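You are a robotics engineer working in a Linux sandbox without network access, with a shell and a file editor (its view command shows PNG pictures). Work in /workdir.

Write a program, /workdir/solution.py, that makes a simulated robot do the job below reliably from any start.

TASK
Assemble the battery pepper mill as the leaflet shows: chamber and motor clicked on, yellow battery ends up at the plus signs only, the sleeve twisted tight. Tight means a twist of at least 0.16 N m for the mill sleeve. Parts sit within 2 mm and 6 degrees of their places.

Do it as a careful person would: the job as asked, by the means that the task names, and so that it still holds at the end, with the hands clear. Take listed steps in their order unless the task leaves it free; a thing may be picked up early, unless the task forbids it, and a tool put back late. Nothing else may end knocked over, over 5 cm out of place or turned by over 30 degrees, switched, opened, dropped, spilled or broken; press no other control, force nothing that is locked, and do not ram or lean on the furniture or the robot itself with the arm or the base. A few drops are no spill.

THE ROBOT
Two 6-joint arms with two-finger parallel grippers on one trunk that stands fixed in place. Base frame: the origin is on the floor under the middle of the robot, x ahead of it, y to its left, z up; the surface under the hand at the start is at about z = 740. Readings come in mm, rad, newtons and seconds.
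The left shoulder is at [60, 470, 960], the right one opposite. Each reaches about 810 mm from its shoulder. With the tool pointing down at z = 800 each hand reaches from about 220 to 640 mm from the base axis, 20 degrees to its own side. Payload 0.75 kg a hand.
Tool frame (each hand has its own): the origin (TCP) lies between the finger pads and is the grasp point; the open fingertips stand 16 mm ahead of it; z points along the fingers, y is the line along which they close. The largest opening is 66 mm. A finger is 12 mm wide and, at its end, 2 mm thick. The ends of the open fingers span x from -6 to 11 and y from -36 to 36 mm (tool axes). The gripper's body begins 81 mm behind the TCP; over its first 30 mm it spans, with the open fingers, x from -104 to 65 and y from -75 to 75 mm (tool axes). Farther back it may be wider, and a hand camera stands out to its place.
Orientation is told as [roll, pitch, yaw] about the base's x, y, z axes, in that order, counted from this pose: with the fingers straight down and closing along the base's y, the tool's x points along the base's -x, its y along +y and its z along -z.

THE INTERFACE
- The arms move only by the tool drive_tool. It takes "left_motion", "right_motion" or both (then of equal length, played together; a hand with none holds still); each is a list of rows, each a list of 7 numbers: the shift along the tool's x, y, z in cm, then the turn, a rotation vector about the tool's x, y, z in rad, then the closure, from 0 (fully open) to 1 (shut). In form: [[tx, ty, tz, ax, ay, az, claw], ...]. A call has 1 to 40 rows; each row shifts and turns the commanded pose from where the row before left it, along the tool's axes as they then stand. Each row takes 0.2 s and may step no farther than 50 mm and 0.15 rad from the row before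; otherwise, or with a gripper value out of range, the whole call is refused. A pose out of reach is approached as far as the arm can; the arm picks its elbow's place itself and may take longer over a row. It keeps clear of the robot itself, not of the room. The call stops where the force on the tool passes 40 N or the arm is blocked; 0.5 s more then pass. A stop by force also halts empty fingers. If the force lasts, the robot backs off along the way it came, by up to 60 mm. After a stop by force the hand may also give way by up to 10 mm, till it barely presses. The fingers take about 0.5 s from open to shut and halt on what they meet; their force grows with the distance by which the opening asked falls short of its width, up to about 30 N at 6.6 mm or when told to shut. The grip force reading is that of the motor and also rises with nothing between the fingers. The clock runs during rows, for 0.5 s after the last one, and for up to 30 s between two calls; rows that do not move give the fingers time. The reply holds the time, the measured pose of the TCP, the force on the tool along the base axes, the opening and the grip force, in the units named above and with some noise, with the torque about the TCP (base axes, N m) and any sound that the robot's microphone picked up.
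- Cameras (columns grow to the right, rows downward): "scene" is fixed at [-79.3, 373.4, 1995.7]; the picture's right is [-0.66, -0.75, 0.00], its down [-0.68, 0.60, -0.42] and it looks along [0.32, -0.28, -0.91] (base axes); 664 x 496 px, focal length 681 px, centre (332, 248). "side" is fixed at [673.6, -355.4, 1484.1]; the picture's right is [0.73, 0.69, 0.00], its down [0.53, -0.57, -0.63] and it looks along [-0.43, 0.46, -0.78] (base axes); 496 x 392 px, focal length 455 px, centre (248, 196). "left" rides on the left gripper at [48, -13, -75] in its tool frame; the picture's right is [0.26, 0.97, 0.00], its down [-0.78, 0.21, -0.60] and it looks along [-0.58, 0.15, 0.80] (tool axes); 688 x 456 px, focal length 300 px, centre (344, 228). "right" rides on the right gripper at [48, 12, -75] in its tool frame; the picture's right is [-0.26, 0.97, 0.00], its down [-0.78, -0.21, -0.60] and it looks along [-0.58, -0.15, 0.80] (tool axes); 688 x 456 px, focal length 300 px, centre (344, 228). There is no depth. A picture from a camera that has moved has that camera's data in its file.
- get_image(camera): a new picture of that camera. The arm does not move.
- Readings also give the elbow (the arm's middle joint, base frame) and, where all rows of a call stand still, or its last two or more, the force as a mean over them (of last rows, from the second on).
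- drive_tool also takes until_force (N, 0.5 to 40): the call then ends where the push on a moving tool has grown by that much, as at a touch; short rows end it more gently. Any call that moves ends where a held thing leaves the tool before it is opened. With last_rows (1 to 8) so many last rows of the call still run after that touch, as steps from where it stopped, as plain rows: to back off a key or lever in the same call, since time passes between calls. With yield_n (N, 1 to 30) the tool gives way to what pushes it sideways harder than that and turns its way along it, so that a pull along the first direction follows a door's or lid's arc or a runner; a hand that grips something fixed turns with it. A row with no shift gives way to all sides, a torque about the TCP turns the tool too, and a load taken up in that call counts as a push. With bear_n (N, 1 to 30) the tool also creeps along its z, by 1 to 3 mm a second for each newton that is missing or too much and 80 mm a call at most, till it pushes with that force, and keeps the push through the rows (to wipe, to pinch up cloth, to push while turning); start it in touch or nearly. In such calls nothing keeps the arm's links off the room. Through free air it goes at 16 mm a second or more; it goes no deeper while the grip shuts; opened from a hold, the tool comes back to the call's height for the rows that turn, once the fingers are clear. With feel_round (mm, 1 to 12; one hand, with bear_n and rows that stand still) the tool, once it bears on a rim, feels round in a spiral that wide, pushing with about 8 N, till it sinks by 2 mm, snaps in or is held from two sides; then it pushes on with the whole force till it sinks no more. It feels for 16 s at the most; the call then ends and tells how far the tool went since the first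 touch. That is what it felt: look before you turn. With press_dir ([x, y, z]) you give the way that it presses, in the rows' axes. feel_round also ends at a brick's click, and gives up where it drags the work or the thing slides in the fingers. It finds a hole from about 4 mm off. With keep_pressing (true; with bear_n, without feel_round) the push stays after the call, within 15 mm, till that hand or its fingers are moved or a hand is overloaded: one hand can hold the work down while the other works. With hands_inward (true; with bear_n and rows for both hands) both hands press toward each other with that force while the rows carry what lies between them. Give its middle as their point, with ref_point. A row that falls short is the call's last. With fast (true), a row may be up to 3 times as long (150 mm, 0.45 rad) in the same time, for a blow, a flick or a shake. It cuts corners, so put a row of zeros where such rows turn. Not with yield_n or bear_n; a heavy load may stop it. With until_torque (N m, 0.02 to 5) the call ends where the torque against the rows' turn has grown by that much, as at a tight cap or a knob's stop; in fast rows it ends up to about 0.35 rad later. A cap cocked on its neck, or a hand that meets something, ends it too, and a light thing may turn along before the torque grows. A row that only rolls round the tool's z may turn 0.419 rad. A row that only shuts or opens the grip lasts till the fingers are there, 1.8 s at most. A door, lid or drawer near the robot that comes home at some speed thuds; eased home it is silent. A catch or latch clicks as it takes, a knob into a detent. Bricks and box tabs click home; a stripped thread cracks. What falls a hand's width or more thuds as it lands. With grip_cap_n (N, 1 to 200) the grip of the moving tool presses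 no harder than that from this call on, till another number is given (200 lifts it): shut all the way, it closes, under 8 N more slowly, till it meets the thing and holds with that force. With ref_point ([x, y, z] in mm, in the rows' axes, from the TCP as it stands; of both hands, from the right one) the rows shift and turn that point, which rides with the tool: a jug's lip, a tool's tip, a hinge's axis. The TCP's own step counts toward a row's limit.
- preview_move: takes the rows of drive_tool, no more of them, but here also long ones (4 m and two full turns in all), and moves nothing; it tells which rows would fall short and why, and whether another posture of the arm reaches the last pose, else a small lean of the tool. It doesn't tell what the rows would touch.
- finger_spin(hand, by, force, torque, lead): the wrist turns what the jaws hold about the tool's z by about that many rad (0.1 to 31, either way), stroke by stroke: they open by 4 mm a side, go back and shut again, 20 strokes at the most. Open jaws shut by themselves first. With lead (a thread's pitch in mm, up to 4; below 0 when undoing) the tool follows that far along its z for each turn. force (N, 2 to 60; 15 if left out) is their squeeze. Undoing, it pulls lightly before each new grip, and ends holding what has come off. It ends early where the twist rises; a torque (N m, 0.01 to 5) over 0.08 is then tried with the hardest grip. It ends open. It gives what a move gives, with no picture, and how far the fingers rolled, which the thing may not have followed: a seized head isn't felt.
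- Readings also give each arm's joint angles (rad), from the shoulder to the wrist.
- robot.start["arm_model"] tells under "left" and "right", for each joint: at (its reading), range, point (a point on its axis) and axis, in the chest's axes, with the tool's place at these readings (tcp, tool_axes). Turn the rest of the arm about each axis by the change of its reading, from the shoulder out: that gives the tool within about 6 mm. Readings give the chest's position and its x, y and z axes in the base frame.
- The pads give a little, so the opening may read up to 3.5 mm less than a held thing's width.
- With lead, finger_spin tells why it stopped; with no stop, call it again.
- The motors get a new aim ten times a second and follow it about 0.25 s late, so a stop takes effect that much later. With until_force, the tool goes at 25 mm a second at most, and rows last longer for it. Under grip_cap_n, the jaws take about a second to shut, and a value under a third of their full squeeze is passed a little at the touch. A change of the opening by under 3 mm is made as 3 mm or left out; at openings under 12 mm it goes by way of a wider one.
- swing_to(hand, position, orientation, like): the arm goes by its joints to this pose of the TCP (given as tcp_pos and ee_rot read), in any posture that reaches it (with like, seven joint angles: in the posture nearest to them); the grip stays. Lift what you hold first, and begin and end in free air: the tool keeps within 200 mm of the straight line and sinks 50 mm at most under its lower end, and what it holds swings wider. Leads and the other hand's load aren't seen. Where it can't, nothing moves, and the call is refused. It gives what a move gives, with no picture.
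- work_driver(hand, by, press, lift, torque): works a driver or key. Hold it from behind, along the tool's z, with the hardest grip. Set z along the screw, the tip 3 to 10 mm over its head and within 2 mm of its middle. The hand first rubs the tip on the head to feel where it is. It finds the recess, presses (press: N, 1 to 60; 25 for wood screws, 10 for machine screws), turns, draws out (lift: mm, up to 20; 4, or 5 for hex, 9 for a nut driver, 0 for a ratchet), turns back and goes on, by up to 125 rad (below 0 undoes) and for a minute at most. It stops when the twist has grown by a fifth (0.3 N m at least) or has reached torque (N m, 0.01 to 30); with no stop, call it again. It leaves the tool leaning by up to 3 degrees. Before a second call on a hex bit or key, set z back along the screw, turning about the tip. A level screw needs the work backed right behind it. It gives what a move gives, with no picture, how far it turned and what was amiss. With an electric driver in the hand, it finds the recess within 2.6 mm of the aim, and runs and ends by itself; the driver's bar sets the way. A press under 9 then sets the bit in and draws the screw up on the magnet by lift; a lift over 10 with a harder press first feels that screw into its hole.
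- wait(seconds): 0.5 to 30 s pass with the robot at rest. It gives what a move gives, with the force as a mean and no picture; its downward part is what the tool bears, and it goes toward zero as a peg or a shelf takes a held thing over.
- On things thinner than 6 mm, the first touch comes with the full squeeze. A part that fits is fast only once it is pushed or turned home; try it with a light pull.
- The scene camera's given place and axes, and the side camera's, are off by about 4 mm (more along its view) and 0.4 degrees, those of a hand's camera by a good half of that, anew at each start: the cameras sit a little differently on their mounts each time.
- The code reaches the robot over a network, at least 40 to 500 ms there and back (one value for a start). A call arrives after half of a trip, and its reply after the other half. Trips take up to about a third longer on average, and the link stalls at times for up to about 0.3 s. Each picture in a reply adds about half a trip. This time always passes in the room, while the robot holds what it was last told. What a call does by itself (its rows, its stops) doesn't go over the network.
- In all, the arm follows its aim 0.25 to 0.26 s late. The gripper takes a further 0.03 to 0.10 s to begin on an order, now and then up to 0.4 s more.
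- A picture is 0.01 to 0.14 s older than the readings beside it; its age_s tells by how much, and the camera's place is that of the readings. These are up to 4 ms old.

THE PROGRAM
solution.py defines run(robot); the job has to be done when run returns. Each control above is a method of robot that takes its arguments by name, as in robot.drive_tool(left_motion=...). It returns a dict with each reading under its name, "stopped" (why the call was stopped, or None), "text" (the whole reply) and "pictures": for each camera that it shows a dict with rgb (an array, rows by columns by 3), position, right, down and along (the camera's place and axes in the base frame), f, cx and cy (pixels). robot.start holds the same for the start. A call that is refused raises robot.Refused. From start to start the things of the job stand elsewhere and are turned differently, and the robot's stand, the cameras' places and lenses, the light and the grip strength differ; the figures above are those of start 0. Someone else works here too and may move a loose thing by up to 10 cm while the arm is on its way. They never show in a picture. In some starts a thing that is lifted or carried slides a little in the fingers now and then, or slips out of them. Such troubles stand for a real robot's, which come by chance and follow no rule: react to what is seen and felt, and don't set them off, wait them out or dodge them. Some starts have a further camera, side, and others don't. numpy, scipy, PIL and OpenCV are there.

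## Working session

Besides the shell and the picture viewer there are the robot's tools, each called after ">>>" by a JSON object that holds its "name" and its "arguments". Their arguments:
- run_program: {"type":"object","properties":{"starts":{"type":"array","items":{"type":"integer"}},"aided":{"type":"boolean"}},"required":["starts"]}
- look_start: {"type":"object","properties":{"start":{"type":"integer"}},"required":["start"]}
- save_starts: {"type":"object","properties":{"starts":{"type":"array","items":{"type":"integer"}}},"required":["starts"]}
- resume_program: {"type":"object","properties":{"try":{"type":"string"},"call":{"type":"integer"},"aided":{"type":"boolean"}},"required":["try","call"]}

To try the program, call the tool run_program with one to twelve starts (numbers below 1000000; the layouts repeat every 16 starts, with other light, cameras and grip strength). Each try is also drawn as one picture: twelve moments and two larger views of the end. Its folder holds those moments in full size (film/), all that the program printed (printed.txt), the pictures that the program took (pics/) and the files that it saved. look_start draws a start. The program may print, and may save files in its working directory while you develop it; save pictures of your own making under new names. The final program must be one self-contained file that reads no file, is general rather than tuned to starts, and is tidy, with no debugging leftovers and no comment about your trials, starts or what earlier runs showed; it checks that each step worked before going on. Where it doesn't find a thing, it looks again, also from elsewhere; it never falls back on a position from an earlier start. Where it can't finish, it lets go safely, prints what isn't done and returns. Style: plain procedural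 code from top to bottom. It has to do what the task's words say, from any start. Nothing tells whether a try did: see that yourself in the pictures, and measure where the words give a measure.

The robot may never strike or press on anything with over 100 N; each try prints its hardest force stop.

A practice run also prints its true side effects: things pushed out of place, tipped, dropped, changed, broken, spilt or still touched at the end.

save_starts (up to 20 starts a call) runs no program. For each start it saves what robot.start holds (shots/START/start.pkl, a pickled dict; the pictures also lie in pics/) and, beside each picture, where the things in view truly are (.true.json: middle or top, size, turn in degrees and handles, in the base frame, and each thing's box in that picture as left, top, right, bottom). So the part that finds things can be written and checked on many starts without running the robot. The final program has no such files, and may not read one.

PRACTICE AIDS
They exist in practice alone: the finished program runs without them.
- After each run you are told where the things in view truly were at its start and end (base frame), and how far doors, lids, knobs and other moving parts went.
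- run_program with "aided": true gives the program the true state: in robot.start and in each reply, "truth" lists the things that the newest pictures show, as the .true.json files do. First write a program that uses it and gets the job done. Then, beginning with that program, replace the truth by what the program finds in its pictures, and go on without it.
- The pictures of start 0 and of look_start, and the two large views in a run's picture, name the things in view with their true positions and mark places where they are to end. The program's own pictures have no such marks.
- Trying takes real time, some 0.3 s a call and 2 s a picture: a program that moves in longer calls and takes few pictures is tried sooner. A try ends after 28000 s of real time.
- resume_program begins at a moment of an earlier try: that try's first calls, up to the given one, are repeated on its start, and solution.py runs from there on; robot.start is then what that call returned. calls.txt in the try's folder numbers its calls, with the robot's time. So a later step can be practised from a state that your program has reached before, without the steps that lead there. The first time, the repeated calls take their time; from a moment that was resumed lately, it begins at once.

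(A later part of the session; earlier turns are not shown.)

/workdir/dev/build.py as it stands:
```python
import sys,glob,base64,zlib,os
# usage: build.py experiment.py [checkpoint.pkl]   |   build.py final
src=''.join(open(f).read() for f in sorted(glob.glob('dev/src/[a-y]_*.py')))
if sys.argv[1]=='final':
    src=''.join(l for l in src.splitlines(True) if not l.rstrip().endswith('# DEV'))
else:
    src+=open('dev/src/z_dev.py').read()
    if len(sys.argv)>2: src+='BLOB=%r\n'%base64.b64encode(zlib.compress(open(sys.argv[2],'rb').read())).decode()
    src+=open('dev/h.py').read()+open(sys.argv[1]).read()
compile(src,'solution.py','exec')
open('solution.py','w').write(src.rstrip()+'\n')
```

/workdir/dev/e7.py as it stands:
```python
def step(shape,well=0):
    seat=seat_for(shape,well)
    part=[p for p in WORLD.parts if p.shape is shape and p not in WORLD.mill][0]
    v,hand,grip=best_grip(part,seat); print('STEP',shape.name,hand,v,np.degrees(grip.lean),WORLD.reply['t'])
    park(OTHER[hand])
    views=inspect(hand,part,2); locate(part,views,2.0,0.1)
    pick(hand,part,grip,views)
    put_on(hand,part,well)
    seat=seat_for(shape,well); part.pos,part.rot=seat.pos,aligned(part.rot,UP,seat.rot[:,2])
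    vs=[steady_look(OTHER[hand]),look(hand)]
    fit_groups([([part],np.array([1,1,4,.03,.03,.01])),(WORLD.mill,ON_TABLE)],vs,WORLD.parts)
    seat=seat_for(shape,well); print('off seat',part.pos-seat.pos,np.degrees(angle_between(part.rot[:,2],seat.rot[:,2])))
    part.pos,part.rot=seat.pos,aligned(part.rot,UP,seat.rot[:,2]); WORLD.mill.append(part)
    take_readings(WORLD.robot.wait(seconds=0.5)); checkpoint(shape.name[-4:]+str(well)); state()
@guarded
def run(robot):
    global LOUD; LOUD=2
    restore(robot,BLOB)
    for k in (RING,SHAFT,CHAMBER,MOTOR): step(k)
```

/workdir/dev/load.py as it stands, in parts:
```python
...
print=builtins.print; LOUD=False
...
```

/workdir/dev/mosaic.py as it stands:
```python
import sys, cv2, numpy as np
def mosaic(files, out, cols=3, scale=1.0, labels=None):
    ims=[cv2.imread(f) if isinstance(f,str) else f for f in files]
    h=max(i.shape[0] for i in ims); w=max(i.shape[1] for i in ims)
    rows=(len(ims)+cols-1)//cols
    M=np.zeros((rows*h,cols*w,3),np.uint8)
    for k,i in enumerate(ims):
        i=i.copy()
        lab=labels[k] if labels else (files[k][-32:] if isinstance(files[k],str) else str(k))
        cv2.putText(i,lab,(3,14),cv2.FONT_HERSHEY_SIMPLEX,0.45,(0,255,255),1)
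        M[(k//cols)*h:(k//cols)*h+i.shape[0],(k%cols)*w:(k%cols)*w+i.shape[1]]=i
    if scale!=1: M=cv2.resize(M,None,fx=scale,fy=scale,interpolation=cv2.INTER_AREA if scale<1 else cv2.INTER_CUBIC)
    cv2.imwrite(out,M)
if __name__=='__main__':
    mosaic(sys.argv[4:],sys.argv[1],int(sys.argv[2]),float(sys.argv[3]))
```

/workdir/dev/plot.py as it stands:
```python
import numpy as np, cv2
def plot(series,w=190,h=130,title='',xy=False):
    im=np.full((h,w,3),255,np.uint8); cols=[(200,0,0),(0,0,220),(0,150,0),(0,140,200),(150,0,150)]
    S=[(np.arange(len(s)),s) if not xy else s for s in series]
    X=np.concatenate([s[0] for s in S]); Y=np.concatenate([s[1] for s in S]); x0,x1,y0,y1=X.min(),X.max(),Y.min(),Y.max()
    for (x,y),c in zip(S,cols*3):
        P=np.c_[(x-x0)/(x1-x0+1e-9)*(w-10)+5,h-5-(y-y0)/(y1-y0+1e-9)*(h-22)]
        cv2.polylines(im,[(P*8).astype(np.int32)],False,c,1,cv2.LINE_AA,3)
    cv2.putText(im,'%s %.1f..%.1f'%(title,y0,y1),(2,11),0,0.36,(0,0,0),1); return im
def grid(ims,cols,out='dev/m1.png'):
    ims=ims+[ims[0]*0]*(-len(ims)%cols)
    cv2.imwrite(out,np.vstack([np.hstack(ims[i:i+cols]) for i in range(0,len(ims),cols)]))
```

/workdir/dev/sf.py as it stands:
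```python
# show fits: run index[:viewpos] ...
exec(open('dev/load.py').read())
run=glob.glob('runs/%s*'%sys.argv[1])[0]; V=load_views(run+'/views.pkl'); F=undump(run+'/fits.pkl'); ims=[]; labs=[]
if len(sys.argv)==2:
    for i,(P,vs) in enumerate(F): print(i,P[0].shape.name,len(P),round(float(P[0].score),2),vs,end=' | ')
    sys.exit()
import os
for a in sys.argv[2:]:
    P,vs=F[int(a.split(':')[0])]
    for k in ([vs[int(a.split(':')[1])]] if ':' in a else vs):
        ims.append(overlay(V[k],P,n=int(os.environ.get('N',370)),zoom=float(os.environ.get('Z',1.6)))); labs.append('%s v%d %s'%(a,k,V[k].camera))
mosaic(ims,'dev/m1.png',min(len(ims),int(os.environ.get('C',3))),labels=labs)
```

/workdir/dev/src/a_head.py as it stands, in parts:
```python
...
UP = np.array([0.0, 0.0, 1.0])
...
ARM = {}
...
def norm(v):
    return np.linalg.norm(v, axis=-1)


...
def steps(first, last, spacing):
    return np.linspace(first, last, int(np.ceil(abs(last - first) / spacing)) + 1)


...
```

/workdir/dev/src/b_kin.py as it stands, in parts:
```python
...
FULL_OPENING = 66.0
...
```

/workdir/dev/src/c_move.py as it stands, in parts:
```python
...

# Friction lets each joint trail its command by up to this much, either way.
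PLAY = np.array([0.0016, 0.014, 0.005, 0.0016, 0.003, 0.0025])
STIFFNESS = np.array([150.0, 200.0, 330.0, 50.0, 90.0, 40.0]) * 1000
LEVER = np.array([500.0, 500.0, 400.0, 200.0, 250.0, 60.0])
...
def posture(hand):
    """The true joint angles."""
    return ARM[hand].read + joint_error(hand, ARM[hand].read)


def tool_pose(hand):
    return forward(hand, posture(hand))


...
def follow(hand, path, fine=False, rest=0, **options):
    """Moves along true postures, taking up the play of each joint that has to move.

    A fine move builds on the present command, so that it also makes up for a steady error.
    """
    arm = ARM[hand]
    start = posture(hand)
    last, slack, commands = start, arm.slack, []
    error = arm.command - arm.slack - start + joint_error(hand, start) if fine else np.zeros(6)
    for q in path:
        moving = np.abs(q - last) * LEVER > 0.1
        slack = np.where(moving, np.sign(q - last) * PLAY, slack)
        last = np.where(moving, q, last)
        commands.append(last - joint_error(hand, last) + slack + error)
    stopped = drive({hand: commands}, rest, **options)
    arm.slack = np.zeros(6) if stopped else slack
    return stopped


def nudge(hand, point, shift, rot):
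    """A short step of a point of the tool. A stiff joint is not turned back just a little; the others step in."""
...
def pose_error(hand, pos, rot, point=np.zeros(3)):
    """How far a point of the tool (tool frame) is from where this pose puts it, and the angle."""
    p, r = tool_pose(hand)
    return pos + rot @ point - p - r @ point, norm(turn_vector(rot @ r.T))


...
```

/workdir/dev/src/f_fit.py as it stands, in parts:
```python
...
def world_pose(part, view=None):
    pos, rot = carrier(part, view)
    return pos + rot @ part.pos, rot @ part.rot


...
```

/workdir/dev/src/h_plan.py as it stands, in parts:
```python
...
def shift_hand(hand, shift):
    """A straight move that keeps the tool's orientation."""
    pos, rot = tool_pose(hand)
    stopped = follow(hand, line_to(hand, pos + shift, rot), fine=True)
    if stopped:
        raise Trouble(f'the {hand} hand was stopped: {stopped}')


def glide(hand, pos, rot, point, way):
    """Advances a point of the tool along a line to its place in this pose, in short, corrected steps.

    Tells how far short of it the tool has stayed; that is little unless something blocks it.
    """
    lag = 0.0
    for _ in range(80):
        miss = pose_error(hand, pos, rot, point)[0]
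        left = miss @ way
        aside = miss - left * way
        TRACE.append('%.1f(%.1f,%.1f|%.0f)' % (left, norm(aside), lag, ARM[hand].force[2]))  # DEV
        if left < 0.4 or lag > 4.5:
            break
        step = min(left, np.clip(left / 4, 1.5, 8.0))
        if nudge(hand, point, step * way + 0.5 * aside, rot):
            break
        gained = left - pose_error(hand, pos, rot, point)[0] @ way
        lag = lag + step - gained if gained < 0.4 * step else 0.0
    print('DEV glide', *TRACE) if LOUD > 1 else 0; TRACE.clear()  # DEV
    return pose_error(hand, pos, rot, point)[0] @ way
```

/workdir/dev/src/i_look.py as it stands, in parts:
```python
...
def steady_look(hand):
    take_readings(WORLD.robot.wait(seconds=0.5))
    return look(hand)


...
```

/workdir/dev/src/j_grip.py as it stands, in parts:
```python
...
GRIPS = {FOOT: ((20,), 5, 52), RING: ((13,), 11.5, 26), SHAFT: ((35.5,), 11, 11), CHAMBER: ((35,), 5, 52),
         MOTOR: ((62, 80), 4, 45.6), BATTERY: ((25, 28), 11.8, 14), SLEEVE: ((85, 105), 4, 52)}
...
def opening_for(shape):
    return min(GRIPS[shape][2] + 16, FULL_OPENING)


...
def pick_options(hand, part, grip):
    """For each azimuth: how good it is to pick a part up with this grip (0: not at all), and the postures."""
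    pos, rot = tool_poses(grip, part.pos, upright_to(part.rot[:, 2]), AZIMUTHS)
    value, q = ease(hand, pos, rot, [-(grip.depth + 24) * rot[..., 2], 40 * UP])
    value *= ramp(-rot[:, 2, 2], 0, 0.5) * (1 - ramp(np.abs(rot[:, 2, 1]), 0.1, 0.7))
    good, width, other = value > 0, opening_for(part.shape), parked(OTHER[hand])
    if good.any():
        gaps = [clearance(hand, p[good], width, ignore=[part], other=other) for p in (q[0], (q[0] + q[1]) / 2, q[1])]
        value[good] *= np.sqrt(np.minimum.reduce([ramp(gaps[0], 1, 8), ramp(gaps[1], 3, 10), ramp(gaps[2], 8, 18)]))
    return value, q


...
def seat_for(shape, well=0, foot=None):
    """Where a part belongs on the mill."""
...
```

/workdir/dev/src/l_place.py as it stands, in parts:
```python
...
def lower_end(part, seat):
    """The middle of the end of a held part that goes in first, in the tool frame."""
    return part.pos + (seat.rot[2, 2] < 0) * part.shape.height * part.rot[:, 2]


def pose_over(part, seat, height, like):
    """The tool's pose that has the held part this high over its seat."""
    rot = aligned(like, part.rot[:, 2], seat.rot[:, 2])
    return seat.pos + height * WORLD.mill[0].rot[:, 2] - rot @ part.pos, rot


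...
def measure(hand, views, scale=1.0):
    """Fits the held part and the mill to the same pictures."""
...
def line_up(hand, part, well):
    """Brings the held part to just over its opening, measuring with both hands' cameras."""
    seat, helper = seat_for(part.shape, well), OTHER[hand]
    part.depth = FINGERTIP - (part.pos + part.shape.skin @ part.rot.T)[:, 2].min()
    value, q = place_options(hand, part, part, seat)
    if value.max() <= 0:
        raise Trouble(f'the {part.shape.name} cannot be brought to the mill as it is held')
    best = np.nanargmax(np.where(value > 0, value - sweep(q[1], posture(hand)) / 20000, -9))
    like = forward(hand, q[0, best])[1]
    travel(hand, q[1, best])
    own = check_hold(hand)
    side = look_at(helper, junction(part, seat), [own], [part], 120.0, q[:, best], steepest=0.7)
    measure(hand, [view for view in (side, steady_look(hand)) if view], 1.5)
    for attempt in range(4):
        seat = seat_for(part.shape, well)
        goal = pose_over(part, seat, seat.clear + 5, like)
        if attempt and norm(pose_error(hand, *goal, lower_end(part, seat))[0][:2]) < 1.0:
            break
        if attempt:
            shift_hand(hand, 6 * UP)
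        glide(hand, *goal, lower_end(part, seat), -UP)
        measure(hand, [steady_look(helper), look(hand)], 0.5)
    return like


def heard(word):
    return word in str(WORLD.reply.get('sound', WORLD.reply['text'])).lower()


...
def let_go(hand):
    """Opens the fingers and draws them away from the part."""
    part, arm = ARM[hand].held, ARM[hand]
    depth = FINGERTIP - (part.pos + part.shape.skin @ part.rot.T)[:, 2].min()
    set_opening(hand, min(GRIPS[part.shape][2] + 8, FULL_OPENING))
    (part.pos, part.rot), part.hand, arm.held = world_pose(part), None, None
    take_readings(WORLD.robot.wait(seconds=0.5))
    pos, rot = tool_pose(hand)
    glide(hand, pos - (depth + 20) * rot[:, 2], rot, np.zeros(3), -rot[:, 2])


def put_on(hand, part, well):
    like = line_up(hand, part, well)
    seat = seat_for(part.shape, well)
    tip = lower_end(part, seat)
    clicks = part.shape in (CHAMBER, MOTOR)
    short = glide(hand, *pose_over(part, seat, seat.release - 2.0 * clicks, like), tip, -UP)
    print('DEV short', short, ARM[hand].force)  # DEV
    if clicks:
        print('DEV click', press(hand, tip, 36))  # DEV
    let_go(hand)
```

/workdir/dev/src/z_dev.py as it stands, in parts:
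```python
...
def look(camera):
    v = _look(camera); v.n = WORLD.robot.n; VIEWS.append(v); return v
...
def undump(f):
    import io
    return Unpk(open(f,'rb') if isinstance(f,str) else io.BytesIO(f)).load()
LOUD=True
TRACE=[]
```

```bash
cd /workdir; cat runs/014_start0/log.txt | cut -c1-250
```

```text
STEP burr ring left 0.6527729955393047 0.0 98.5
DEV fit [('burr ring', 0.75, 277)] [[-0.0, -0.4, 0.3, -0.3, 1.7, -0.0]] [0.3 0.3]
DEV fit [('burr ring', 0.8, 143)] [[-0.0, -0.1, -0.3, -0.3, 0.1, 0.0]] []
DEV fit [('burr ring', 0.75, 401)] [[-0.2, 0.0, -0.2, -0.1, 0.1, -0.0]] [0.1 0.8 0.1 0.5]
DEV fit [('burr ring', 0.73, 123)] [[-0.1, -0.2, -0.4, -0.1, -0.0, 0.0]] []
DEV glide 32.6(2.9,0.0|4) 23.3(2.3,0.0|4) 16.7(1.9,0.0|4) 13.4(0.8,0.0|4) 8.9(1.7,0.0|4) 6.7(0.1,0.0|4) 3.6(0.1,0.0|4) 3.0(0.4,0.0|5) 1.3(0.2,0.0|4) 0.5(0.4,0.0|4) -0.1(0.9,0.0|4)
DEV closed burr ring 24.9 30.0
DEV fit [('burr ring', 0.58, 124)] [[0.1, -0.0, 0.1, -0.1, -0.9, -0.0]] []
DEV fit [('burr ring', 0.67, 125)] [[0.2, -0.1, -0.3, -0.2, 1.0, -0.0]] []
DEV fit [('burr ring', 0.65, 181), ('foot', 0.54, 376)] [[0.1, -0.0, -0.2, -0.1, 0.1, -0.0], [-0.6, -0.3, 0.9, -0.4, -0.3, 0.0]] [-0.2  0.2]
DEV glide 16.4(2.7,0.0|2) 12.1(0.5,0.0|3) 10.9(0.4,1.8|4) 9.2(0.7,0.0|4) 6.5(0.6,0.0|4) 4.3(0.4,0.0|2) 3.6(0.5,0.0|4) 2.8(0.6,0.0|4) 0.1(1.4,0.0|3)
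DEV fit [('burr ring', 0.66, 180), ('foot', 0.51, 358)] [[0.1, -0.0, -0.2, -0.0, 0.2, -0.0], [-0.2, -0.4, 0.2, 0.0, -0.1, -0.0]] [0.1 0.3]
DEV glide -0.1(3.2,0.0|-7)
DEV fit [('burr ring', 0.65, 180), ('foot', 0.52, 359)] [[-0.0, 0.0, 0.1, -0.1, -0.1, 0.0], [0.1, 0.1, 0.0, 0.0, -0.1, -0.0]] [0.  0.1]
DEV glide 6.3(3.2,0.0|-6) 6.6(2.1,1.9|-2) 7.0(0.6,3.9|-2) 6.9(0.9,5.5|-4)
DEV fit [('burr ring', 0.65, 182), ('foot', 0.52, 381)] [[-0.0, 0.0, 0.1, 0.0, -0.1, 0.0], [-0.0, 0.0, 0.0, 0.0, -0.0, -0.0]] [-0.2  0.1]
DEV glide 17.0(0.9,0.0|-4) 14.6(1.3,0.0|-3) 13.7(0.6,2.8|-5) 10.9(0.7,0.0|-3) 7.6(1.3,0.0|-4) 7.7(1.1,2.0|-3) 6.9(0.5,0.0|2) 5.3(0.2,0.0|-0) 3.8(0.1,0.0|0) 1.9(0.6,0.0|1) 0.3(1.8,0.0|2)
DEV short 0.3285360561553361 [-3.9  6.   2.2]
DEV glide 28.0(0.0,0.0|2) 23.8(1.9,0.0|1) 20.8(1.3,0.0|-4) 14.8(0.7,0.0|-4) 9.4(0.3,0.0|-5) 7.6(1.9,0.0|-2) 6.7(1.8,0.0|-4) 5.8(1.3,0.0|-4) 3.4(0.5,0.0|-3) 2.5(0.7,0.0|-6) 1.7(0.8,0.0|-8) -2.1(1.0,0.0|-6)
DEV fit [('burr ring', 0.76, 114), ('foot', 0.53, 436)] [[1.2, -0.8, -0.7, -0.3, 0.5, 0.0], [0.7, -0.8, -0.3, -0.2, 0.2, 0.0]] [-0.   0.3]
off seat [ 0.37 -0.11 -0.42] 0.32622159486302627
CHECKPOINT ring0 call 143 t 180.4
STATE  t 180.4 [('foot', [368.8, 132.5, 761.7]), ('burr ring', [368.8, 132.5, 774.2])]
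STEP burr shaft left 1.0 0.0 180.4
DEV fit [('burr shaft', 0.54, 296)] [[0.2, 0.1, -0.2, 0.5, 0.3, 0.0]] [-0.6 -0.2]
DEV fit [('burr shaft', 0.59, 151)] [[0.1, 0.1, 0.1, 0.4, -0.1, -0.0]] []
DEV fit [('burr shaft', 0.57, 407)] [[-0.0, 0.1, -0.1, 0.1, 0.0, 0.0]] [-0.5 -0.1 -0.3  0.2]
DEV fit [('burr shaft', 0.58, 111)] [[0.0, 0.1, -0.1, 0.1, 0.0, 0.0]] []
DEV glide 48.1(2.4,0.0|4) 41.2(0.9,0.0|5) 33.0(0.9,0.0|4) 22.9(1.2,0.0|2) 20.5(0.6,0.0|4) 16.0(0.9,0.0|4) 11.4(0.4,0.0|4) 6.0(1.9,0.0|4) 4.1(2.5,0.0|4) 2.2(1.0,0.0|3) 1.1(0.4,0.0|4) -0.0(0.5,0.0|3)
DEV closed burr shaft 10.6 30.1
DEV fit [('burr shaft', 0.57, 107)] [[0.6, -0.1, 0.3, -0.5, -0.0, 0.0]] []
DEV fit [('burr shaft', 0.58, 107)] [[0.2, -0.1, -0.3, -0.0, 0.1, 0.0]] []
DEV fit [('burr shaft', 0.53, 193), ('foot', 0.58, 382), ('burr ring', 0.54, 75)] [[-0.0, -0.0, 0.0, 0.1, 0.0, -0.0], [0.6, 1.0, -0.5, -0.1, 0.3, 0.0]] [-0.   0.2]
DEV glide 18.0(1.3,0.0|-3) 14.8(2.1,0.0|-1) 14.4(0.8,3.3|-2) 14.6(0.3,7.1|-4)
DEV fit [('burr shaft', 0.54, 190), ('foot', 0.58, 384), ('burr ring', 0.49, 76)] [[0.1, 0.0, -0.1, 0.0, -0.0, -0.0], [-0.2, 0.1, -0.0, -0.0, 0.0, 0.0]] [0.2 0.2]
DEV glide 35.8(0.4,0.0|-3) 27.1(1.5,0.0|4) 20.1(0.7,0.0|4) 15.1(0.6,0.0|3) 13.1(1.3,0.0|4) 10.0(1.0,0.0|4) 7.7(0.4,0.0|4) 5.0(0.2,0.0|5) 2.4(0.8,0.0|2) 0.9(0.7,0.0|4) -0.3(1.2,0.0|4)
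DEV short -0.25127653152190277 [-2.6  1.5  4.1]
DEV glide 47.3(0.0,0.0|2) 45.6(1.9,6.3|-6)
DEV fit [('burr shaft', 0.57, 186), ('foot', 0.54, 372), ('burr ring', 0.49, 71)] [[-0.9, 0.6, 0.3, 0.4, -0.2, -0.0], [0.2, 0.1, 0.3, -0.1, -0.2, 0.0]] [0.  0.2]
off seat [-0.99  0.71 -0.02] 0.44877748648647153
CHECKPOINT haft0 call 207 t 252.6
STATE  t 252.6 [('foot', [369.4, 133.7, 761.5]), ('burr ring', [369.4, 133.7, 774.0]), ('burr shaft', [369.5, 133.8, 795.0])]
STEP chamber left 1.0 0.0 252.6
DEV fit [('chamber', 0.55, 570)] [[0.2, -0.6, -0.2, -0.6, -0.5, -0.0]] [-0.   0.1]
DEV fit [('chamber', 0.68, 278)] [[0.1, 1.7, -0.9, 0.1, 0.5, -0.0]] []
DEV fit [('chamber', 0.58, 869)] [[0.1, 0.8, -0.6, -0.2, 0.5, -0.0]] [-1.4  0.9  0.2  0.2]
DEV fit [('chamber', 0.67, 295)] [[0.2, 0.4, -0.7, 0.5, 0.1, 0.0]] []
DEV glide 41.7(2.3,0.0|-3) 38.1(1.3,0.0|4) 31.4(1.2,0.0|4) 22.9(1.1,0.0|4) 17.1(0.9,0.0|4) 11.7(0.3,0.0|4) 8.1(0.3,0.0|4) 6.5(0.1,0.0|4) 4.6(0.1,0.0|4) 2.7(0.8,0.0|4) 1.7(1.0,0.0|5) -0.1(0.5,0.0|4)
DEV closed chamber 48.7 30.3
DEV fit [('chamber', 0.72, 277)] [[0.1, 0.1, 0.2, -0.9, -0.5, -0.0]] []
DEV fit [('chamber', 0.75, 277)] [[0.1, 0.0, 0.0, 0.0, 0.2, 0.0]] []
DEV fit [('chamber', 0.64, 414), ('foot', 0.5, 307), ('burr ring', 0.46, 70), ('burr shaft', 0.35, 95)] [[0.1, -0.0, -0.2, 0.1, 0.1, 0.0], [0.1, -0.6, -0.7, -0.2, -0.8, 0.0]] [0.9 0.5]
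DEV glide 16.5(2.3,0.0|-1) 13.1(1.8,0.0|3) 8.6(0.8,0.0|3) 7.4(0.7,0.0|4) 4.9(0.5,0.0|3) 4.7(0.8,1.3|4) 2.9(1.0,0.0|4) 2.6(0.7,1.2|3) 1.6(0.6,0.0|4) 0.9(0.3,0.0|4) 0.1(1.6,0.0|5)
DEV fit [('chamber', 0.64, 400), ('foot', 0.46, 320), ('burr ring', 0.47, 66), ('burr shaft', 0.41, 109)] [[0.0, 0.0, -0.0, -0.1, 0.0, -0.0], [-0.0, 0.3, -0.1, -0.2, -0.1, -0.0]] [0.9 0.6]
DEV glide 0.2(1.8,0.0|-6)
DEV fit [('chamber', 0.65, 398), ('foot', 0.46, 317), ('burr ring', 0.46, 66), ('burr shaft', 0.4, 107)] [[0.0, -0.0, -0.0, 0.0, 0.0, 0.0], [0.1, -0.0, -0.1, -0.1, -0.1, -0.0]] [1.  0.6]
DEV glide 5.3(2.8,0.0|-7) 7.1(0.7,3.3|-4) 7.7(2.1,5.6|-2)
DEV fit [('chamber', 0.67, 412), ('foot', 0.49, 314), ('burr ring', 0.44, 70), ('burr shaft', 0.39, 97)] [[-0.0, 0.0, 0.1, -0.0, -0.0, -0.0], [-0.1, -0.2, -0.0, -0.1, 0.0, -0.0]] [0.8 0.5]
DEV glide 8.9(0.4,0.0|-9) 9.8(1.7,3.1|-2) 7.7(1.0,0.0|-2) 7.3(1.2,1.5|-0) 4.7(0.7,0.0|-1) 4.4(0.0,1.2|-2) 3.2(1.3,0.0|-2) 3.3(1.4,1.6|-3) 3.2(0.7,3.0|-2) 3.3(0.6,4.6|-4)
DEV fit [('chamber', 0.67, 410), ('foot', 0.48, 316), ('burr ring', 0.46, 68), ('burr shaft', 0.42, 99)] [[0.0, -0.0, -0.1, 0.0, 0.0, 0.0], [0.3, 0.3, -0.2, -0.1, -0.0, -0.0]] [1.1 0.6]
DEV glide 60.7(1.7,0.0|-4) 58.2(1.1,5.5|4)
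DEV short 58.16876339672526 [ 0.9 -2.2  3.9]
DEV press 4 [-1.5  1.9 -5.8] [ 0.5  0.3 -0.1] [ 0.8 -2.2  3.7] [0.11 0.08 0.04]
DEV press 8 [ -3.6   4.3 -14.4] [ 1.3  1.1 -0. ] [-6.6  6.1  1.1] [-0.08 -0.18  0.01]
DEV press 12 [ -2.4   3.3 -20.8] [ 1.9  1.7 -0.1] [-9.2  8.9 -0.1] [-0.24 -0.22  0.03]
DEV press 16 [ -1.4   2.  -25.7] [ 2.5  2.3 -0.1] [-8.3  9.4  0.8] [-0.16 -0.2   0.01]
DEV press 20 [ -1.9   2.5 -31.6] [ 3.2  2.9 -0.1] [-8.9  9.1  0. ] [-0.15 -0.12  0.05]
DEV press 24 [ -2.2   2.1 -36.4] [ 3.7  3.3 -0.1] [-8.1  9.9  0. ] [-0.23 -0.22 -0.03]
DEV press 28 [ -1.7   1.4 -42.3] [ 4.2  3.8 -0.1] [-8.9 10.2 -0.3] [-0.25 -0.2  -0.02]
DEV press 32 [ -1.9   1.3 -47.1] [ 4.8  4.3 -0.1] [-6.2  6.4  2.4] [-0.07 -0.04  0.01]
DEV press 36 [ -3.    2.9 -51.8] [ 5.4  4.8 -0.1] [-7.   7.6  0.7] [-0.18 -0.17  0.  ]
DEV eased [  8.6  -8.7 -26.1] [-1.2  1.3 -6.8]
DEV click False
DEV glide 41.5(0.0,0.0|-4) 32.2(2.7,0.0|-7) 11.6(4.7,0.0|-6) 8.3(2.6,0.0|-6) 5.5(2.2,0.0|-6) 3.0(2.2,0.0|-6) 1.2(0.4,0.0|-6) 0.6(0.3,0.0|-7) -0.6(0.6,0.0|-6)
DEV fit [('chamber', 0.16, 463), ('foot', 0.3, 314), ('burr ring', 0.26, 77), ('burr shaft', 0.1, 111)] [[0.9, 0.0, 0.8, 0.1, 0.1, -0.0], [-3.0, 1.0, 0.1, -0.0, 0.1, -0.0]] [ 0.4 -0. ]
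off seat [ 3.87 -0.95  0.64] 0.07368578538651922
CHECKPOINT mber0 call 309 t 357.3
STATE  t 357.3 [('foot', [366.7, 134.6, 760.5]), ('burr ring', [366.6, 134.7, 773.0]), ('burr shaft', [366.3, 135.0, 794.0]), ('chamber', [366.3, 135.0, 795.5])]
STEP motor left 0.8429203673205103 90.0 357.3
DEV fit [('motor', 0.5, 600)] [[-0.3, -0.1, 0.8, -0.1, -0.3, 0.3]] [-1.5  0.1]
DEV fit [('motor', 0.59, 270)] [[-0.1, -0.4, -0.4, 0.1, -0.4, -0.1]] []
DEV fit [('motor', 0.51, 904)] [[0.5, 0.2, 0.0, 0.0, 0.0, 0.0]] [-0.4  0.3 -1.   0.3]
DEV fit [('motor', 0.58, 304)] [[0.8, -0.4, -0.8, -0.3, -0.2, 0.0]] []
DEV glide 57.1(2.5,0.0|0) 50.3(1.1,0.0|4) 41.3(0.7,0.0|5) 34.6(0.1,0.0|5) 26.1(0.7,0.0|5) 20.1(0.8,0.0|4) 14.2(1.4,0.0|4) 10.2(1.0,0.0|5) 7.5(0.1,0.0|5) 6.4(0.2,0.0|5) 4.3(0.1,0.0|5) 3.5(0.4,0.0|4) 1.5(0.8,0.0|5) 1.1(1.0,1.1|4) -0.9(0.8,0.0|5)
DEV closed motor 42.8 29.3
DEV fit [('motor', 0.5, 338)] [[-0.9, 0.2, 0.3, 1.2, -0.9, 0.1]] []
DEV fit [('motor', 0.53, 352)] [[0.0, -0.0, -0.2, 0.3, 0.7, -0.2]] []
DEV fit [('motor', 0.55, 610), ('foot', 0.24, 204), ('burr ring', 0.13, 52), ('burr shaft', 0.06, 88), ('chamber', 0.18, 366)] [[0.2, -0.1, -0.3, -0.1, -0.3, 0.2], [0.3, -0.4, 0.3, 0.1, -1.1, 0.0]] [0.9 0.8]
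DEV glide 17.9(1.9,0.0|1) 15.9(1.7,0.0|3) 12.6(2.0,0.0|2) 8.0(0.7,0.0|3) 6.5(0.7,0.0|3) 4.1(1.6,0.0|3) 2.9(0.3,0.0|2) 1.8(0.6,0.0|3) 0.0(0.5,0.0|3)
DEV fit [('motor', 0.52, 617), ('foot', 0.27, 220), ('burr ring', 0.11, 39), ('burr shaft', 0.03, 51), ('chamber', 0.18, 292)] [[-0.1, 0.0, -0.0, 0.0, 0.2, -0.1], [-0.1, -0.6, 0.1, 0.0, -0.1, 0.0]] [0.9 0.7]
DEV glide 18.6(1.3,0.0|3) 12.4(2.3,0.0|5) 11.0(1.1,0.0|4) 8.9(1.1,0.0|4) 6.0(0.8,0.0|5) 4.6(0.9,0.0|5) 4.0(0.4,0.9|5) 1.8(0.1,0.0|5) -0.8(0.9,0.0|5)
DEV short -0.8059496227850786 [-6.7  3.   5.3]
DEV press 4 [-1.3  0.9 -3.2] [ 0.5  0.1 -0.4] [-2.4  0.6  3.5] [-0.31  0.04 -0.05]
DEV press 8 [-2.   1.4 -7.8] [ 1.   0.4 -0.4] [-5.4  3.4  6.3] [-0.28  0.11 -0.08]
DEV press 12 [-1.3  0.7 -8.2] [ 1.1  0.3 -0.4] [-8.4  3.9 10.6] [-0.24 -0.07 -0.02]
DEV press 16 [ -4.1   2.5 -17.9] [ 2.3  1.6 -0.7] [-9.3  4.2 10.1] [-0.08  0.1  -0.04]
DEV press 20 [ -2.5   2.5 -26.8] [ 3.6  1.9 -0.7] [-8.3  4.   6.9] [-0.25  0.1  -0.06]
DEV press 24 [ -0.6   0.8 -27.1] [ 3.6  2.1 -0.8] [-9.2  6.2 11.8] [-0.23  0.1  -0.16]
DEV press 28 [ -0.5  -0.1 -27.3] [ 3.7  2.1 -0.9] [-7.8  5.2 16. ] [-0.38  0.1  -0.16]
DEV press 32 [ -0.2  -0.5 -27.8] [ 3.8  2.  -1.2] [-10.1   4.6  22.5] [0.03 0.01 0.15]
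DEV press 36 [  0.1  -0.3 -29.9] [ 4.2  1.8 -1.3] [-4.6  2.5 22.6] [-0.34  0.03 -0.21]
DEV eased [  6.8  -4.8 -18. ] [-3.6  1.1 -6.8]
DEV click False
DEV glide 55.3(0.0,0.0|-6) 48.4(1.3,0.0|-9) 41.0(0.8,0.0|-8) 32.3(0.9,0.0|-8) 24.1(1.2,0.0|-7) 18.0(0.6,0.0|-8) 13.7(0.5,0.0|-6) 10.8(0.5,0.0|-7) 7.5(0.4,0.0|-8) 6.4(0.7,0.0|-8) 5.0(0.6,0.0|-7) 3.2(0.4,0.0|-7) 2.1(0.7,0.0|-6) 0.8(0.9,0.0|-8) -0.0(0.3
DEV fit [('motor', 0.03, 526), ('foot', 0.04, 287), ('burr ring', 0.1, 58), ('burr shaft', 0.07, 42), ('chamber', 0.1, 262)] [[0.1, 0.2, 3.8, -0.5, -1.1, 0.0], [-0.8, 0.3, 0.1, 0.1, -0.0, 0.0]] [0.3 0. ]
off seat [ 1.88 -0.51  3.78] 1.2228975277325458
CHECKPOINT otor0 call 402 t 459.0
STATE  t 459.0 [('foot', [366.1, 133.9, 761.0]), ('burr ring', [365.7, 134.0, 773.5]), ('burr shaft', [365.0, 134.1, 794.5]), ('chamber', [364.9, 134.2, 796.0]), ('motor', [362.7, 134.8, 863.9])]
```

```bash
cd /workdir; python3 - <<'E'
exec(open('/workdir/dev/load.py').read())
from plot import *
ims=[]
for s in (0,6,9):
  R=undump('runs/012_start%d/rec.pkl'%s)
  for j in (1,2):
    for part in (R[:4],R[4:]):
      ims.append(plot([(1000*(D[:,j]-D[:,6+j]),D[:,12+j]/1000) for h,p,D in part],w=280,h=200,xy=True,title='s%d j%d tau vs lag'%(s,j)))
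    out=[]
    for h,p,D in R:
        lag=1000*(D[:,j]-D[:,6+j]); dr=np.diff(D[:,6+j])*1000; dc=np.diff(D[:,j])*1000
        up=(dr>0.6*abs(dc))&(dc>0); dn=(dr<-0.6*abs(dc))&(dc<0)
        f=lambda a,k: np.median(a[1:][k]) if k.any() else np.nan
        out.append('%.0f/%.0f:%.1f/%.1f k%.0f'%(f(lag,up),f(lag,dn),f(D[:,12+j]/1000,up),f(D[:,12+j]/1000,dn),-np.polyfit(lag,D[:,12+j],1)[0]))
    print(s,j,*out,sep='  ')
grid(ims,4)
E
```

```text
0  1  12/-26:-0.9/0.1 k59  9/-31:-0.5/1.3 k75  9/-22:-2.1/3.4 k157  11/-18:-1.0/1.0 k67  14/-24:-0.5/-0.1 k66  13/-29:-0.2/1.5 k67  12/-23:-2.0/3.7 k153  14/-20:-0.3/1.0 k67
0  2  3/-5:-2.3/3.3 k331  6/-3:-2.1/2.7 k283  12/-4:-1.4/2.6 k224  4/-4:-1.8/2.5 k264  1/-6:-2.1/2.4 k279  3/-6:-2.5/2.7 k445  7/-5:-1.4/2.1 k191  -2/-9:-1.2/2.7 k282
6  1  8/-30:-0.7/0.1 k46  9/-35:-0.4/0.9 k54  6/-21:-1.9/3.1 k175  13/-22:-0.5/1.0 k54  14/-26:-0.4/0.2 k41  10/-28:-0.5/1.1 k75  10/-16:-1.6/3.2 k163  13/-13:-0.7/0.7 k67
6  2  5/-1:-1.9/2.7 k295  2/-1:-2.0/2.2 k191  9/-2:-0.9/2.3 k224  5/-4:-1.4/2.5 k257  6/-2:-1.6/1.6 k214  2/-3:-2.3/2.0 k322  7/-4:-1.4/2.1 k256  3/-7:-1.2/2.2 k176
9  1  11/-27:-0.6/0.6 k59  9/-30:-0.3/1.6 k68  11/-22:-1.7/2.9 k144  13/-18:0.3/1.2 k57  11/-31:-1.1/1.4 k57  7/-29:-0.7/1.0 k79  7/-24:-1.7/2.8 k152  10/-19:-0.5/0.5 k63
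9  2  5/-2:-1.3/2.8 k278  8/-1:-2.3/2.6 k364  8/-5:-1.3/2.1 k206  3/-5:-1.5/2.3 k279  4/-2:-1.7/3.2 k344  5/-2:-2.4/2.4 k350  8/-3:-1.5/2.2 k230  2/-5:-1.8/2.3 k389
```

View /workdir/dev/m1.png

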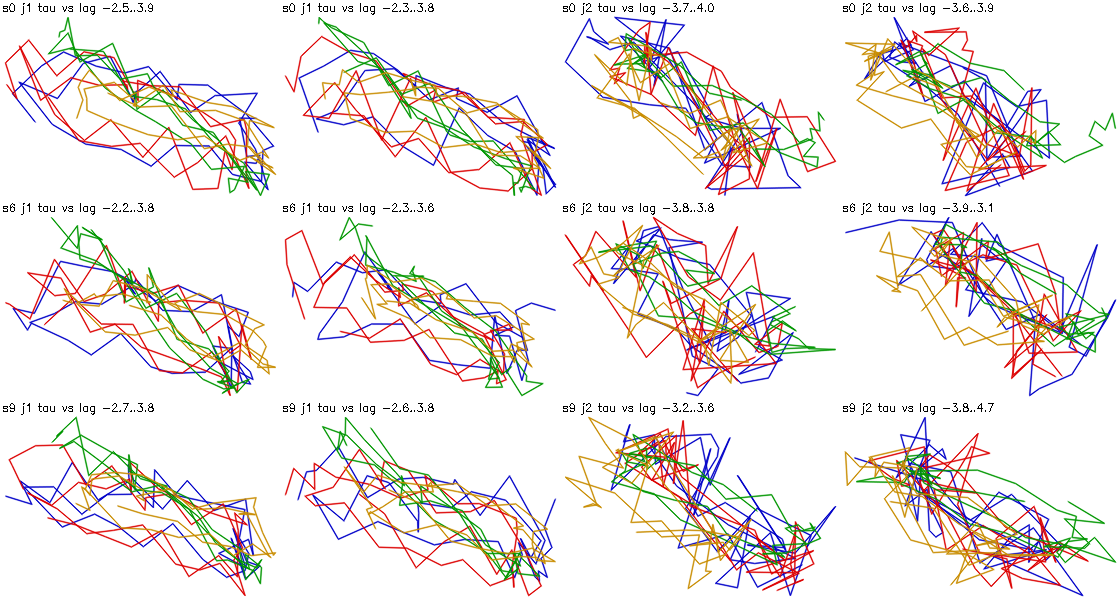

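```bash
cd /workdir; python3 - <<'E'
p='dev/src/c_move.py'; s=open(p).read()
s=s.replace("""# Friction lets each joint trail its command by up to this much, either way.
PLAY = np.array([0.0016, 0.014, 0.005, 0.0016, 0.003, 0.0025])
""","""# Friction lets each joint trail its command by up to this much either way; the shoulder also sags.
PLAY = np.array([0.0016, 0.015, 0.005, 0.0016, 0.003, 0.0025])
SAG = np.array([0, 0.008, 0, 0, 0, 0])
""")
a=s.index('    start = posture(hand)\n    last, slack'); b=s.index('    for q in path:\n        moving')
s=s[:a]+'''    lag = arm.command - arm.read
    last, slack, commands = posture(hand), np.where(SAG > 0, np.clip(lag + SAG, -PLAY, PLAY), arm.slack), []
    error = lag - slack if fine else -SAG
'''+s[b:]
open(p,'w').write(s)
p='dev/src/h_plan.py'; s=open(p).read()
a=s.index('def glide')
s=s[:a]+'''def glide(hand, pos, rot, point, way):
    """Advances a point of the tool along a line to its place in this pose, in short, corrected steps.

    Tells how far short of it the tool has stayed; that is little unless something blocks it.
    """
    lag, friction = 0.0, 6.0
    for _ in range(80):
        miss = pose_error(hand, pos, rot, point)[0]
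        left = miss @ way
        aside, step = miss - left * way, min(left, np.clip(left / 4, 1.5, 8.0))
        TRACE.append('%.1f(%.1f,%.1f|%.0f)' % (left, norm(aside), lag, -ARM[hand].force @ way))  # DEV
        if left < 0.4 or nudge(hand, point, step * way + 0.5 * aside, rot):
            break
        gained, push = left - pose_error(hand, pos, rot, point)[0] @ way, -ARM[hand].force @ way
        lag = lag + step - gained if gained < 0.4 * step else 0.0
        if lag == 0:
            friction = max(push, 0.7 * friction + 0.3 * push)
        elif lag > 14 or (lag > 2 and push > friction + 3):
            break
    print('DEV glide', *TRACE) if LOUD > 1 else 0; TRACE.clear()  # DEV
    return pose_error(hand, pos, rot, point)[0] @ way


'''
open(p,'w').write(s)
p='dev/src/l_place.py'; s=open(p).read()
a=s.index('    for attempt in range(4):'); b=s.index('def heard')
s=s[:a]+'''    for height in (8, 6, 4):
        seat = seat_for(part.shape, well)
        glide(hand, *pose_over(part, seat, seat.clear + height, like), lower_end(part, seat), -UP)
        before = world_pose(part)[0] - seat.pos
        measure(hand, [steady_look(helper), look(hand)], 0.5)
        if norm(world_pose(part)[0] - seat_for(part.shape, well).pos - before) < 1.0:
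            break
    return like


'''+s[b:]
s=s.replace("min(GRIPS[part.shape][2] + 8, FULL_OPENING)","opening_for(part.shape)")
s=s.replace("""    pos, rot = tool_pose(hand)
    glide(hand, pos - (depth + 20) * rot[:, 2], rot, np.zeros(3), -rot[:, 2])
""","""    shift_hand(hand, -(depth + 24) * tool_pose(hand)[1][:, 2])
""")
s=s.replace("    if clicks:\n","    if clicks and short < 6:\n")
open(p,'w').write(s)
E
sed -i 's/for k in (RING,SHAFT,CHAMBER,MOTOR): step(k)/for k in (CHAMBER,MOTOR): step(k)/' dev/e7.py
python3 dev/build.py dev/e7.py runs/014_start0/ck_haft0.pkl
```

```text
(no output)
```

>>> {"name": "resume_program", "arguments": {"try": "runs/014_start0", "call": 207}}

```text
start 0: the program ran to its end; ended at 433 s after 162 calls; force stops 1, the hardest at 43 N; side effects: none; picture: runs/015_start0/film.png
truly, at the start (base frame, mm): mill foot middle [371.0, 133.0, 760.0], turned -82.0 degrees; burr ring middle [425.0, 332.0, 758.0], turned 138.0 degrees; burr shaft middle [440.0, 98.0, 769.0], turned -61.0 degrees; battery middle [305.0, -5.0, 757.0], turned -95.0 degrees; battery middle [301.0, -51.0, 757.0], turned -95.0 degrees; battery middle [296.0, -97.0, 757.0], turned -95.0 degrees; battery middle [292.0, -143.0, 757.0], turned -95.0 degrees; pepper chamber middle [394.0, 264.0, 772.0], turned -75.0 degrees; motor unit middle [269.0, 162.0, 764.0], turned 60.0 degrees; mill sleeve middle [430.0, -88.0, 776.0], turned -155.0 degrees; grinder parts board middle [343.0, 349.0, 745.0], turned -109.0 degrees; battery parts board middle [348.0, -78.0, 749.0], turned -95.0 degrees; leaflet middle [635.0, 142.0, 873.0], turned -87.0 degrees; milk chocolate middle [295.0, -355.0, 748.0], turned -87.0 degrees; mint chocolate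 middle [220.0, -355.0, 748.0], turned -93.0 degrees; marshmallow pack middle [380.0, -352.0, 752.0], turned -94.0 degrees
truly, at the end (base frame, mm): mill foot middle [371.0, 132.0, 760.0], turned -80.0 degrees; burr ring middle [371.0, 132.0, 773.0], turned 100.0 degrees; burr shaft middle [371.0, 131.0, 794.0], turned -58.0 degrees; battery middle [305.0, -5.0, 757.0], turned -95.0 degrees; battery middle [301.0, -51.0, 757.0], turned -95.0 degrees; battery middle [296.0, -97.0, 757.0], turned -95.0 degrees; battery middle [292.0, -143.0, 757.0], turned -95.0 degrees; pepper chamber middle [371.0, 132.0, 797.0], turned -83.0 degrees; motor unit middle [371.0, 132.0, 865.0], turned 135.0 degrees; mill sleeve middle [430.0, -88.0, 776.0], turned -155.0 degrees; battery parts board middle [348.0, -78.0, 749.0], turned -95.0 degrees; grinder parts board middle [343.0, 349.0, 745.0], turned -109.0 degrees; leaflet middle [635.0, 142.0, 873.0], turned -87.0 degrees
truly, parts that move: brown pizza box left front ear turns from 90 (shut) to 0 (open) degrees: -0 at the start, -0 to -0 on the way, -0 at the end; brown pizza box left side turns from 90 (shut) to 0 (open) degrees: 0 at the start, 0 to 0 on the way, 0 at the end
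```

```bash
cd /workdir; cat runs/015_start0/log.txt | cut -c1-250
```

```text
STEP chamber left 1.0 0.0 252.6
DEV fit [('chamber', 0.55, 566)] [[0.4, -0.5, -0.1, -0.6, -0.6, -0.0]] [-0.3 -0. ]
DEV fit [('chamber', 0.69, 268)] [[0.1, 1.6, -0.9, 0.1, 0.6, -0.0]] []
DEV fit [('chamber', 0.57, 862)] [[-0.0, 0.7, -0.6, -0.1, 0.5, -0.0]] [-1.5  0.6  0.1  0.4]
DEV fit [('chamber', 0.64, 294)] [[0.2, 0.5, -0.9, 0.6, 0.2, 0.0]] []
DEV glide 45.4(2.6,0.0|-4) 41.0(1.3,0.0|5) 33.6(0.8,0.0|5) 25.2(0.2,0.0|5) 19.6(0.9,0.0|4) 13.2(0.5,0.0|5) 9.7(0.4,0.0|5) 7.7(0.3,0.0|4) 5.2(0.7,0.0|4) 3.3(0.3,0.0|4) 1.7(0.5,0.0|4) 0.5(0.5,0.0|5) -0.4(0.4,0.0|4)
DEV closed chamber 49.0 29.6
DEV fit [('chamber', 0.7, 278)] [[-0.5, 0.1, 0.4, -0.8, -0.2, -0.0]] []
DEV fit [('chamber', 0.74, 276)] [[0.1, -0.0, -0.1, -0.0, 0.2, -0.0]] []
DEV fit [('chamber', 0.61, 412), ('foot', 0.52, 296), ('burr ring', 0.49, 75), ('burr shaft', 0.36, 111)] [[0.1, -0.0, -0.1, 0.1, 0.1, 0.0], [0.0, -0.3, -0.6, -0.5, -0.7, 0.0]] [0.6 0.4]
DEV glide 19.8(2.9,0.0|0) 13.8(2.2,0.0|4) 10.9(1.1,0.0|4) 8.6(0.8,0.0|4) 7.0(0.4,0.0|5) 3.6(0.7,0.0|4) 1.0(1.8,0.0|3) 0.0(0.7,0.0|5)
DEV fit [('chamber', 0.64, 392), ('foot', 0.47, 315), ('burr ring', 0.47, 68), ('burr shaft', 0.44, 101)] [[0.1, 0.0, -0.1, -0.0, 0.1, -0.0], [-0.0, 0.1, -0.3, -0.1, -0.1, -0.0]] [0.9 0.6]
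DEV glide 59.9(1.6,0.0|4) 54.7(1.1,0.0|5) 46.6(0.2,0.0|5) 39.0(0.7,0.0|5) 30.6(0.4,0.0|4) 23.0(1.3,0.0|4) 17.1(0.1,0.0|5) 11.3(1.8,0.0|3) 8.2(1.6,0.0|5) 6.1(2.1,0.0|2) 5.1(1.2,0.0|4) 4.4(2.1,0.0|5) 4.2(2.0,1.3|5) 4.2(1.2,2.8|8)
DEV short 4.141257978348904 [-3.5  2.5  9.2]
DEV press 4 [ 0.7  0.2 -0.6] [-0.2 -0.2 -0.1] [-4.6  2.7 12.4] [-0.06 -0.09 -0.01]
DEV press 8 [ 0.8  0.2 -0.9] [-0.3 -0.1 -0.2] [ 3.5 -3.4 18.8] [ 0.3   0.21 -0.03]
   #276 drive_tool {}: heard: snap
DEV press 12 [ 0.4  0.1 -1.5] [-0.4 -0.  -0.2] [ 4.3 -4.5 20.8] [ 0.26  0.04 -0.03]
DEV press 16 [ 0.3  0.3 -1.8] [-0.3 -0.1 -0.2] [ 4.9 -4.4 24.1] [0.26 0.28 0.02]
DEV press 20 [ 0.2  0.2 -2.3] [-0.3 -0.1 -0.3] [ 0.3  0.5 24.9] [-0.14 -0.11 -0.02]
DEV press 24 [-0.2  0.5 -3.6] [-0.3 -0.  -0.3] [ 4.2 -4.4 28.2] [ 0.26  0.2  -0.02]
DEV press 28 [-1.7  2.  -8.8] [ 0.2  0.3 -0.3] [ 4.7 -5.6 26.7] [0.16 0.16 0.02]
DEV press 32 [ -4.1   4.6 -16.1] [ 0.9  1.  -0.3] [-2.   3.2 23.9] [-0.28 -0.33 -0.01]
DEV press 36 [ -5.2   4.8 -24.1] [ 1.9  2.  -0.3] [-3.9  6.1 24.7] [-0.39 -0.29 -0.05]
DEV eased [ -2.4   1.8 -21.3] [-4.2  4.5 -5.1]
DEV click False
DEV fit [('chamber', 0.67, 429), ('foot', 0.31, 331), ('burr ring', 0.43, 81), ('burr shaft', 0.28, 137)] [[-0.2, -0.5, 0.9, 0.2, 0.8, -0.0], [-0.7, -0.4, -0.2, 0.4, 0.3, 0.0]] [0.8 0.6]
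off seat [0.12 0.07 1.11] 0.5385751801694817
CHECKPOINT mber0 call 290 t 345.0
STATE  t 345.0 [('foot', [368.7, 133.2, 760.4]), ('burr ring', [368.6, 133.3, 772.9]), ('burr shaft', [368.5, 133.3, 793.9]), ('chamber', [368.5, 133.3, 795.4])]
STEP motor left 0.8429203673205103 90.0 345.0
DEV fit [('motor', 0.51, 600)] [[-0.3, -0.3, 0.6, -0.1, -0.3, 0.1]] [-1.4  0.1]
DEV fit [('motor', 0.62, 271)] [[-0.0, -0.4, -0.3, 0.1, -0.4, -0.0]] []
DEV fit [('motor', 0.52, 907)] [[0.6, 0.4, 0.1, 0.1, -0.0, 0.0]] [-0.1 -0.  -1.2  0.2]
DEV fit [('motor', 0.6, 306)] [[0.7, -0.3, -0.6, -0.3, -0.2, 0.1]] []
DEV glide 60.4(1.0,0.0|1) 53.3(2.3,0.0|4) 45.0(0.8,0.0|5) 37.6(0.8,0.0|5) 29.3(0.6,0.0|4) 21.9(1.7,0.0|4) 15.8(1.1,0.0|5) 11.7(0.8,0.0|5) 8.4(1.0,0.0|6) 5.6(1.6,0.0|5) 4.8(1.3,0.0|4) 2.9(0.2,0.0|3) 1.4(0.3,0.0|5) 0.4(0.8,0.0|4) -0.5(1.0,0.0|5)
DEV closed motor 42.6 30.2
DEV fit [('motor', 0.48, 337)] [[-0.9, -0.1, 0.7, 1.0, -1.0, 0.5]] []
DEV fit [('motor', 0.51, 352)] [[0.1, -0.0, -0.3, 0.1, 0.9, -0.2]] []
DEV fit [('motor', 0.51, 620), ('foot', 0.16, 187), ('burr ring', 0.36, 52), ('burr shaft', 0.29, 87), ('chamber', 0.64, 355)] [[0.2, -0.1, -0.3, -0.3, 0.1, 0.1], [-0.6, -1.1, 1.1, -0.1, 0.7, -0.0]] [0.3 1.4]
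DEV glide 16.7(0.8,0.0|3) 15.0(1.2,0.0|4) 11.4(0.5,0.0|4) 6.7(1.8,0.0|4) 5.0(0.5,0.0|3) 3.1(0.1,0.0|4) 1.8(0.9,0.0|4) 0.8(0.4,0.0|5) -0.3(0.2,0.0|4)
DEV fit [('motor', 0.51, 607), ('foot', 0.16, 200), ('burr ring', 0.35, 38), ('burr shaft', 0.28, 53), ('chamber', 0.59, 293)] [[-0.1, 0.0, 0.2, 0.1, -0.6, 0.1], [0.0, 0.1, 0.2, 0.0, 0.0, -0.0]] [0.5 0.6]
DEV glide 21.5(0.3,0.0|4) 15.8(0.9,0.0|4) 11.0(0.4,0.0|4) 9.2(0.7,0.0|5) 6.6(0.1,0.0|3) 5.7(0.8,0.0|3) 5.0(0.5,0.0|5) 2.9(0.6,0.0|5) 2.9(1.0,1.5|7) 2.8(1.1,2.9|6)
DEV short 2.716561354726025 [-5.5  2.2  8.5]
DEV press 4 [ 0.1  0.  -0.2] [0.1 0.2 0.1] [-7.8  3.5 12.7] [-0.21  0.03 -0.06]
DEV press 8 [ 0.3 -0.2 -0.4] [0.1 0.2 0.3] [-1.1  1.3 15.8] [-0.27  0.09 -0.26]
   #356 drive_tool {}: heard: snap
DEV press 12 [ 0.3  0.3 -1.3] [0.4 0.1 0.1] [-4.2  1.5 21.1] [-0.42  0.09 -0.04]
DEV press 16 [ 0.2  0.5 -3.5] [ 0.9 -0.3  0.1] [-1.5 -1.6 23.3] [-0.11 -0.01 -0.08]
DEV press 20 [ 0.2  0.4 -3.6] [ 0.9 -0.3  0.1] [-0.8 -0.3 28.3] [-0.21  0.01 -0.19]
DEV press 24 [ 0.3  0.2 -6. ] [ 1.4 -0.5  0.1] [ 2.3 -1.8 29.1] [-0.22 -0.01 -0.22]
DEV press 28 [ 0.1  0.4 -6.8] [ 1.5 -0.5  0.1] [ 1.1 -1.2 32.7] [-0.44 -0.09 -0.21]
DEV press 32 [ 0.4  0.3 -6.9] [ 1.6 -0.6  0.2] [ 2.1 -0.2 38.6] [-0.25 -0.07 -0.3 ]
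   #362 drive_tool {}: stopped in row 2 (left hand): the force on the tool passed its limit at 43 N (the readings are from after the stop); the commanded pose is now the measured one
DEV press 36 [ 0.3  0.3 -6.3] [ 1.5 -0.5  0.2] [-2.4  1.1  1.4] [ 0.45 -0.07  0.1 ]
DEV click False
DEV fit [('motor', 0.48, 554), ('foot', 0.2, 261), ('burr ring', 0.18, 52), ('burr shaft', 0.08, 38), ('chamber', 0.67, 237)] [[0.3, 0.2, 0.3, 1.0, -0.5, 0.3], [0.8, 0.7, 1.0, 0.0, -0.2, 0.0]] [0.6 0.2]
off seat [ 0.18  0.45 -0.63] 1.0195957606050499
CHECKPOINT otor0 call 369 t 433.4
STATE  t 433.4 [('foot', [368.9, 132.9, 762.7]), ('burr ring', [368.9, 132.9, 775.2]), ('burr shaft', [368.9, 133.0, 796.2]), ('chamber', [369.0, 133.1, 797.7]), ('motor', [369.1, 133.4, 865.7])]
```

```bash
cd /workdir; python3 dev/sf.py 015; echo; N=560 Z=1.1 python3 dev/sf.py 015 8:0 17:0
```

```text
0 chamber 1 0.55 [0, 1] | 1 chamber 1 0.69 [1] | 2 chamber 1 0.57 [0, 1, 2] | 3 chamber 1 0.64 [2] | 4 chamber 1 0.7 [3] | 5 chamber 1 0.74 [4] | 6 chamber 4 0.61 [5, 6] | 7 chamber 4 0.64 [7, 8] | 8 chamber 4 0.67 [9, 10] | 9 motor 1 0.51 [11, 12] | 10 motor 1 0.62 [12] | 11 motor 1 0.52 [11, 12, 13] | 12 motor 1 0.6 [13] | 13 motor 1 0.48 [14] | 14 motor 1 0.51 [15] | 15 motor 5 0.51 [16, 17] | 16 motor 5 0.51 [18, 19] | 17 motor 5 0.48 [20, 21] | 
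```

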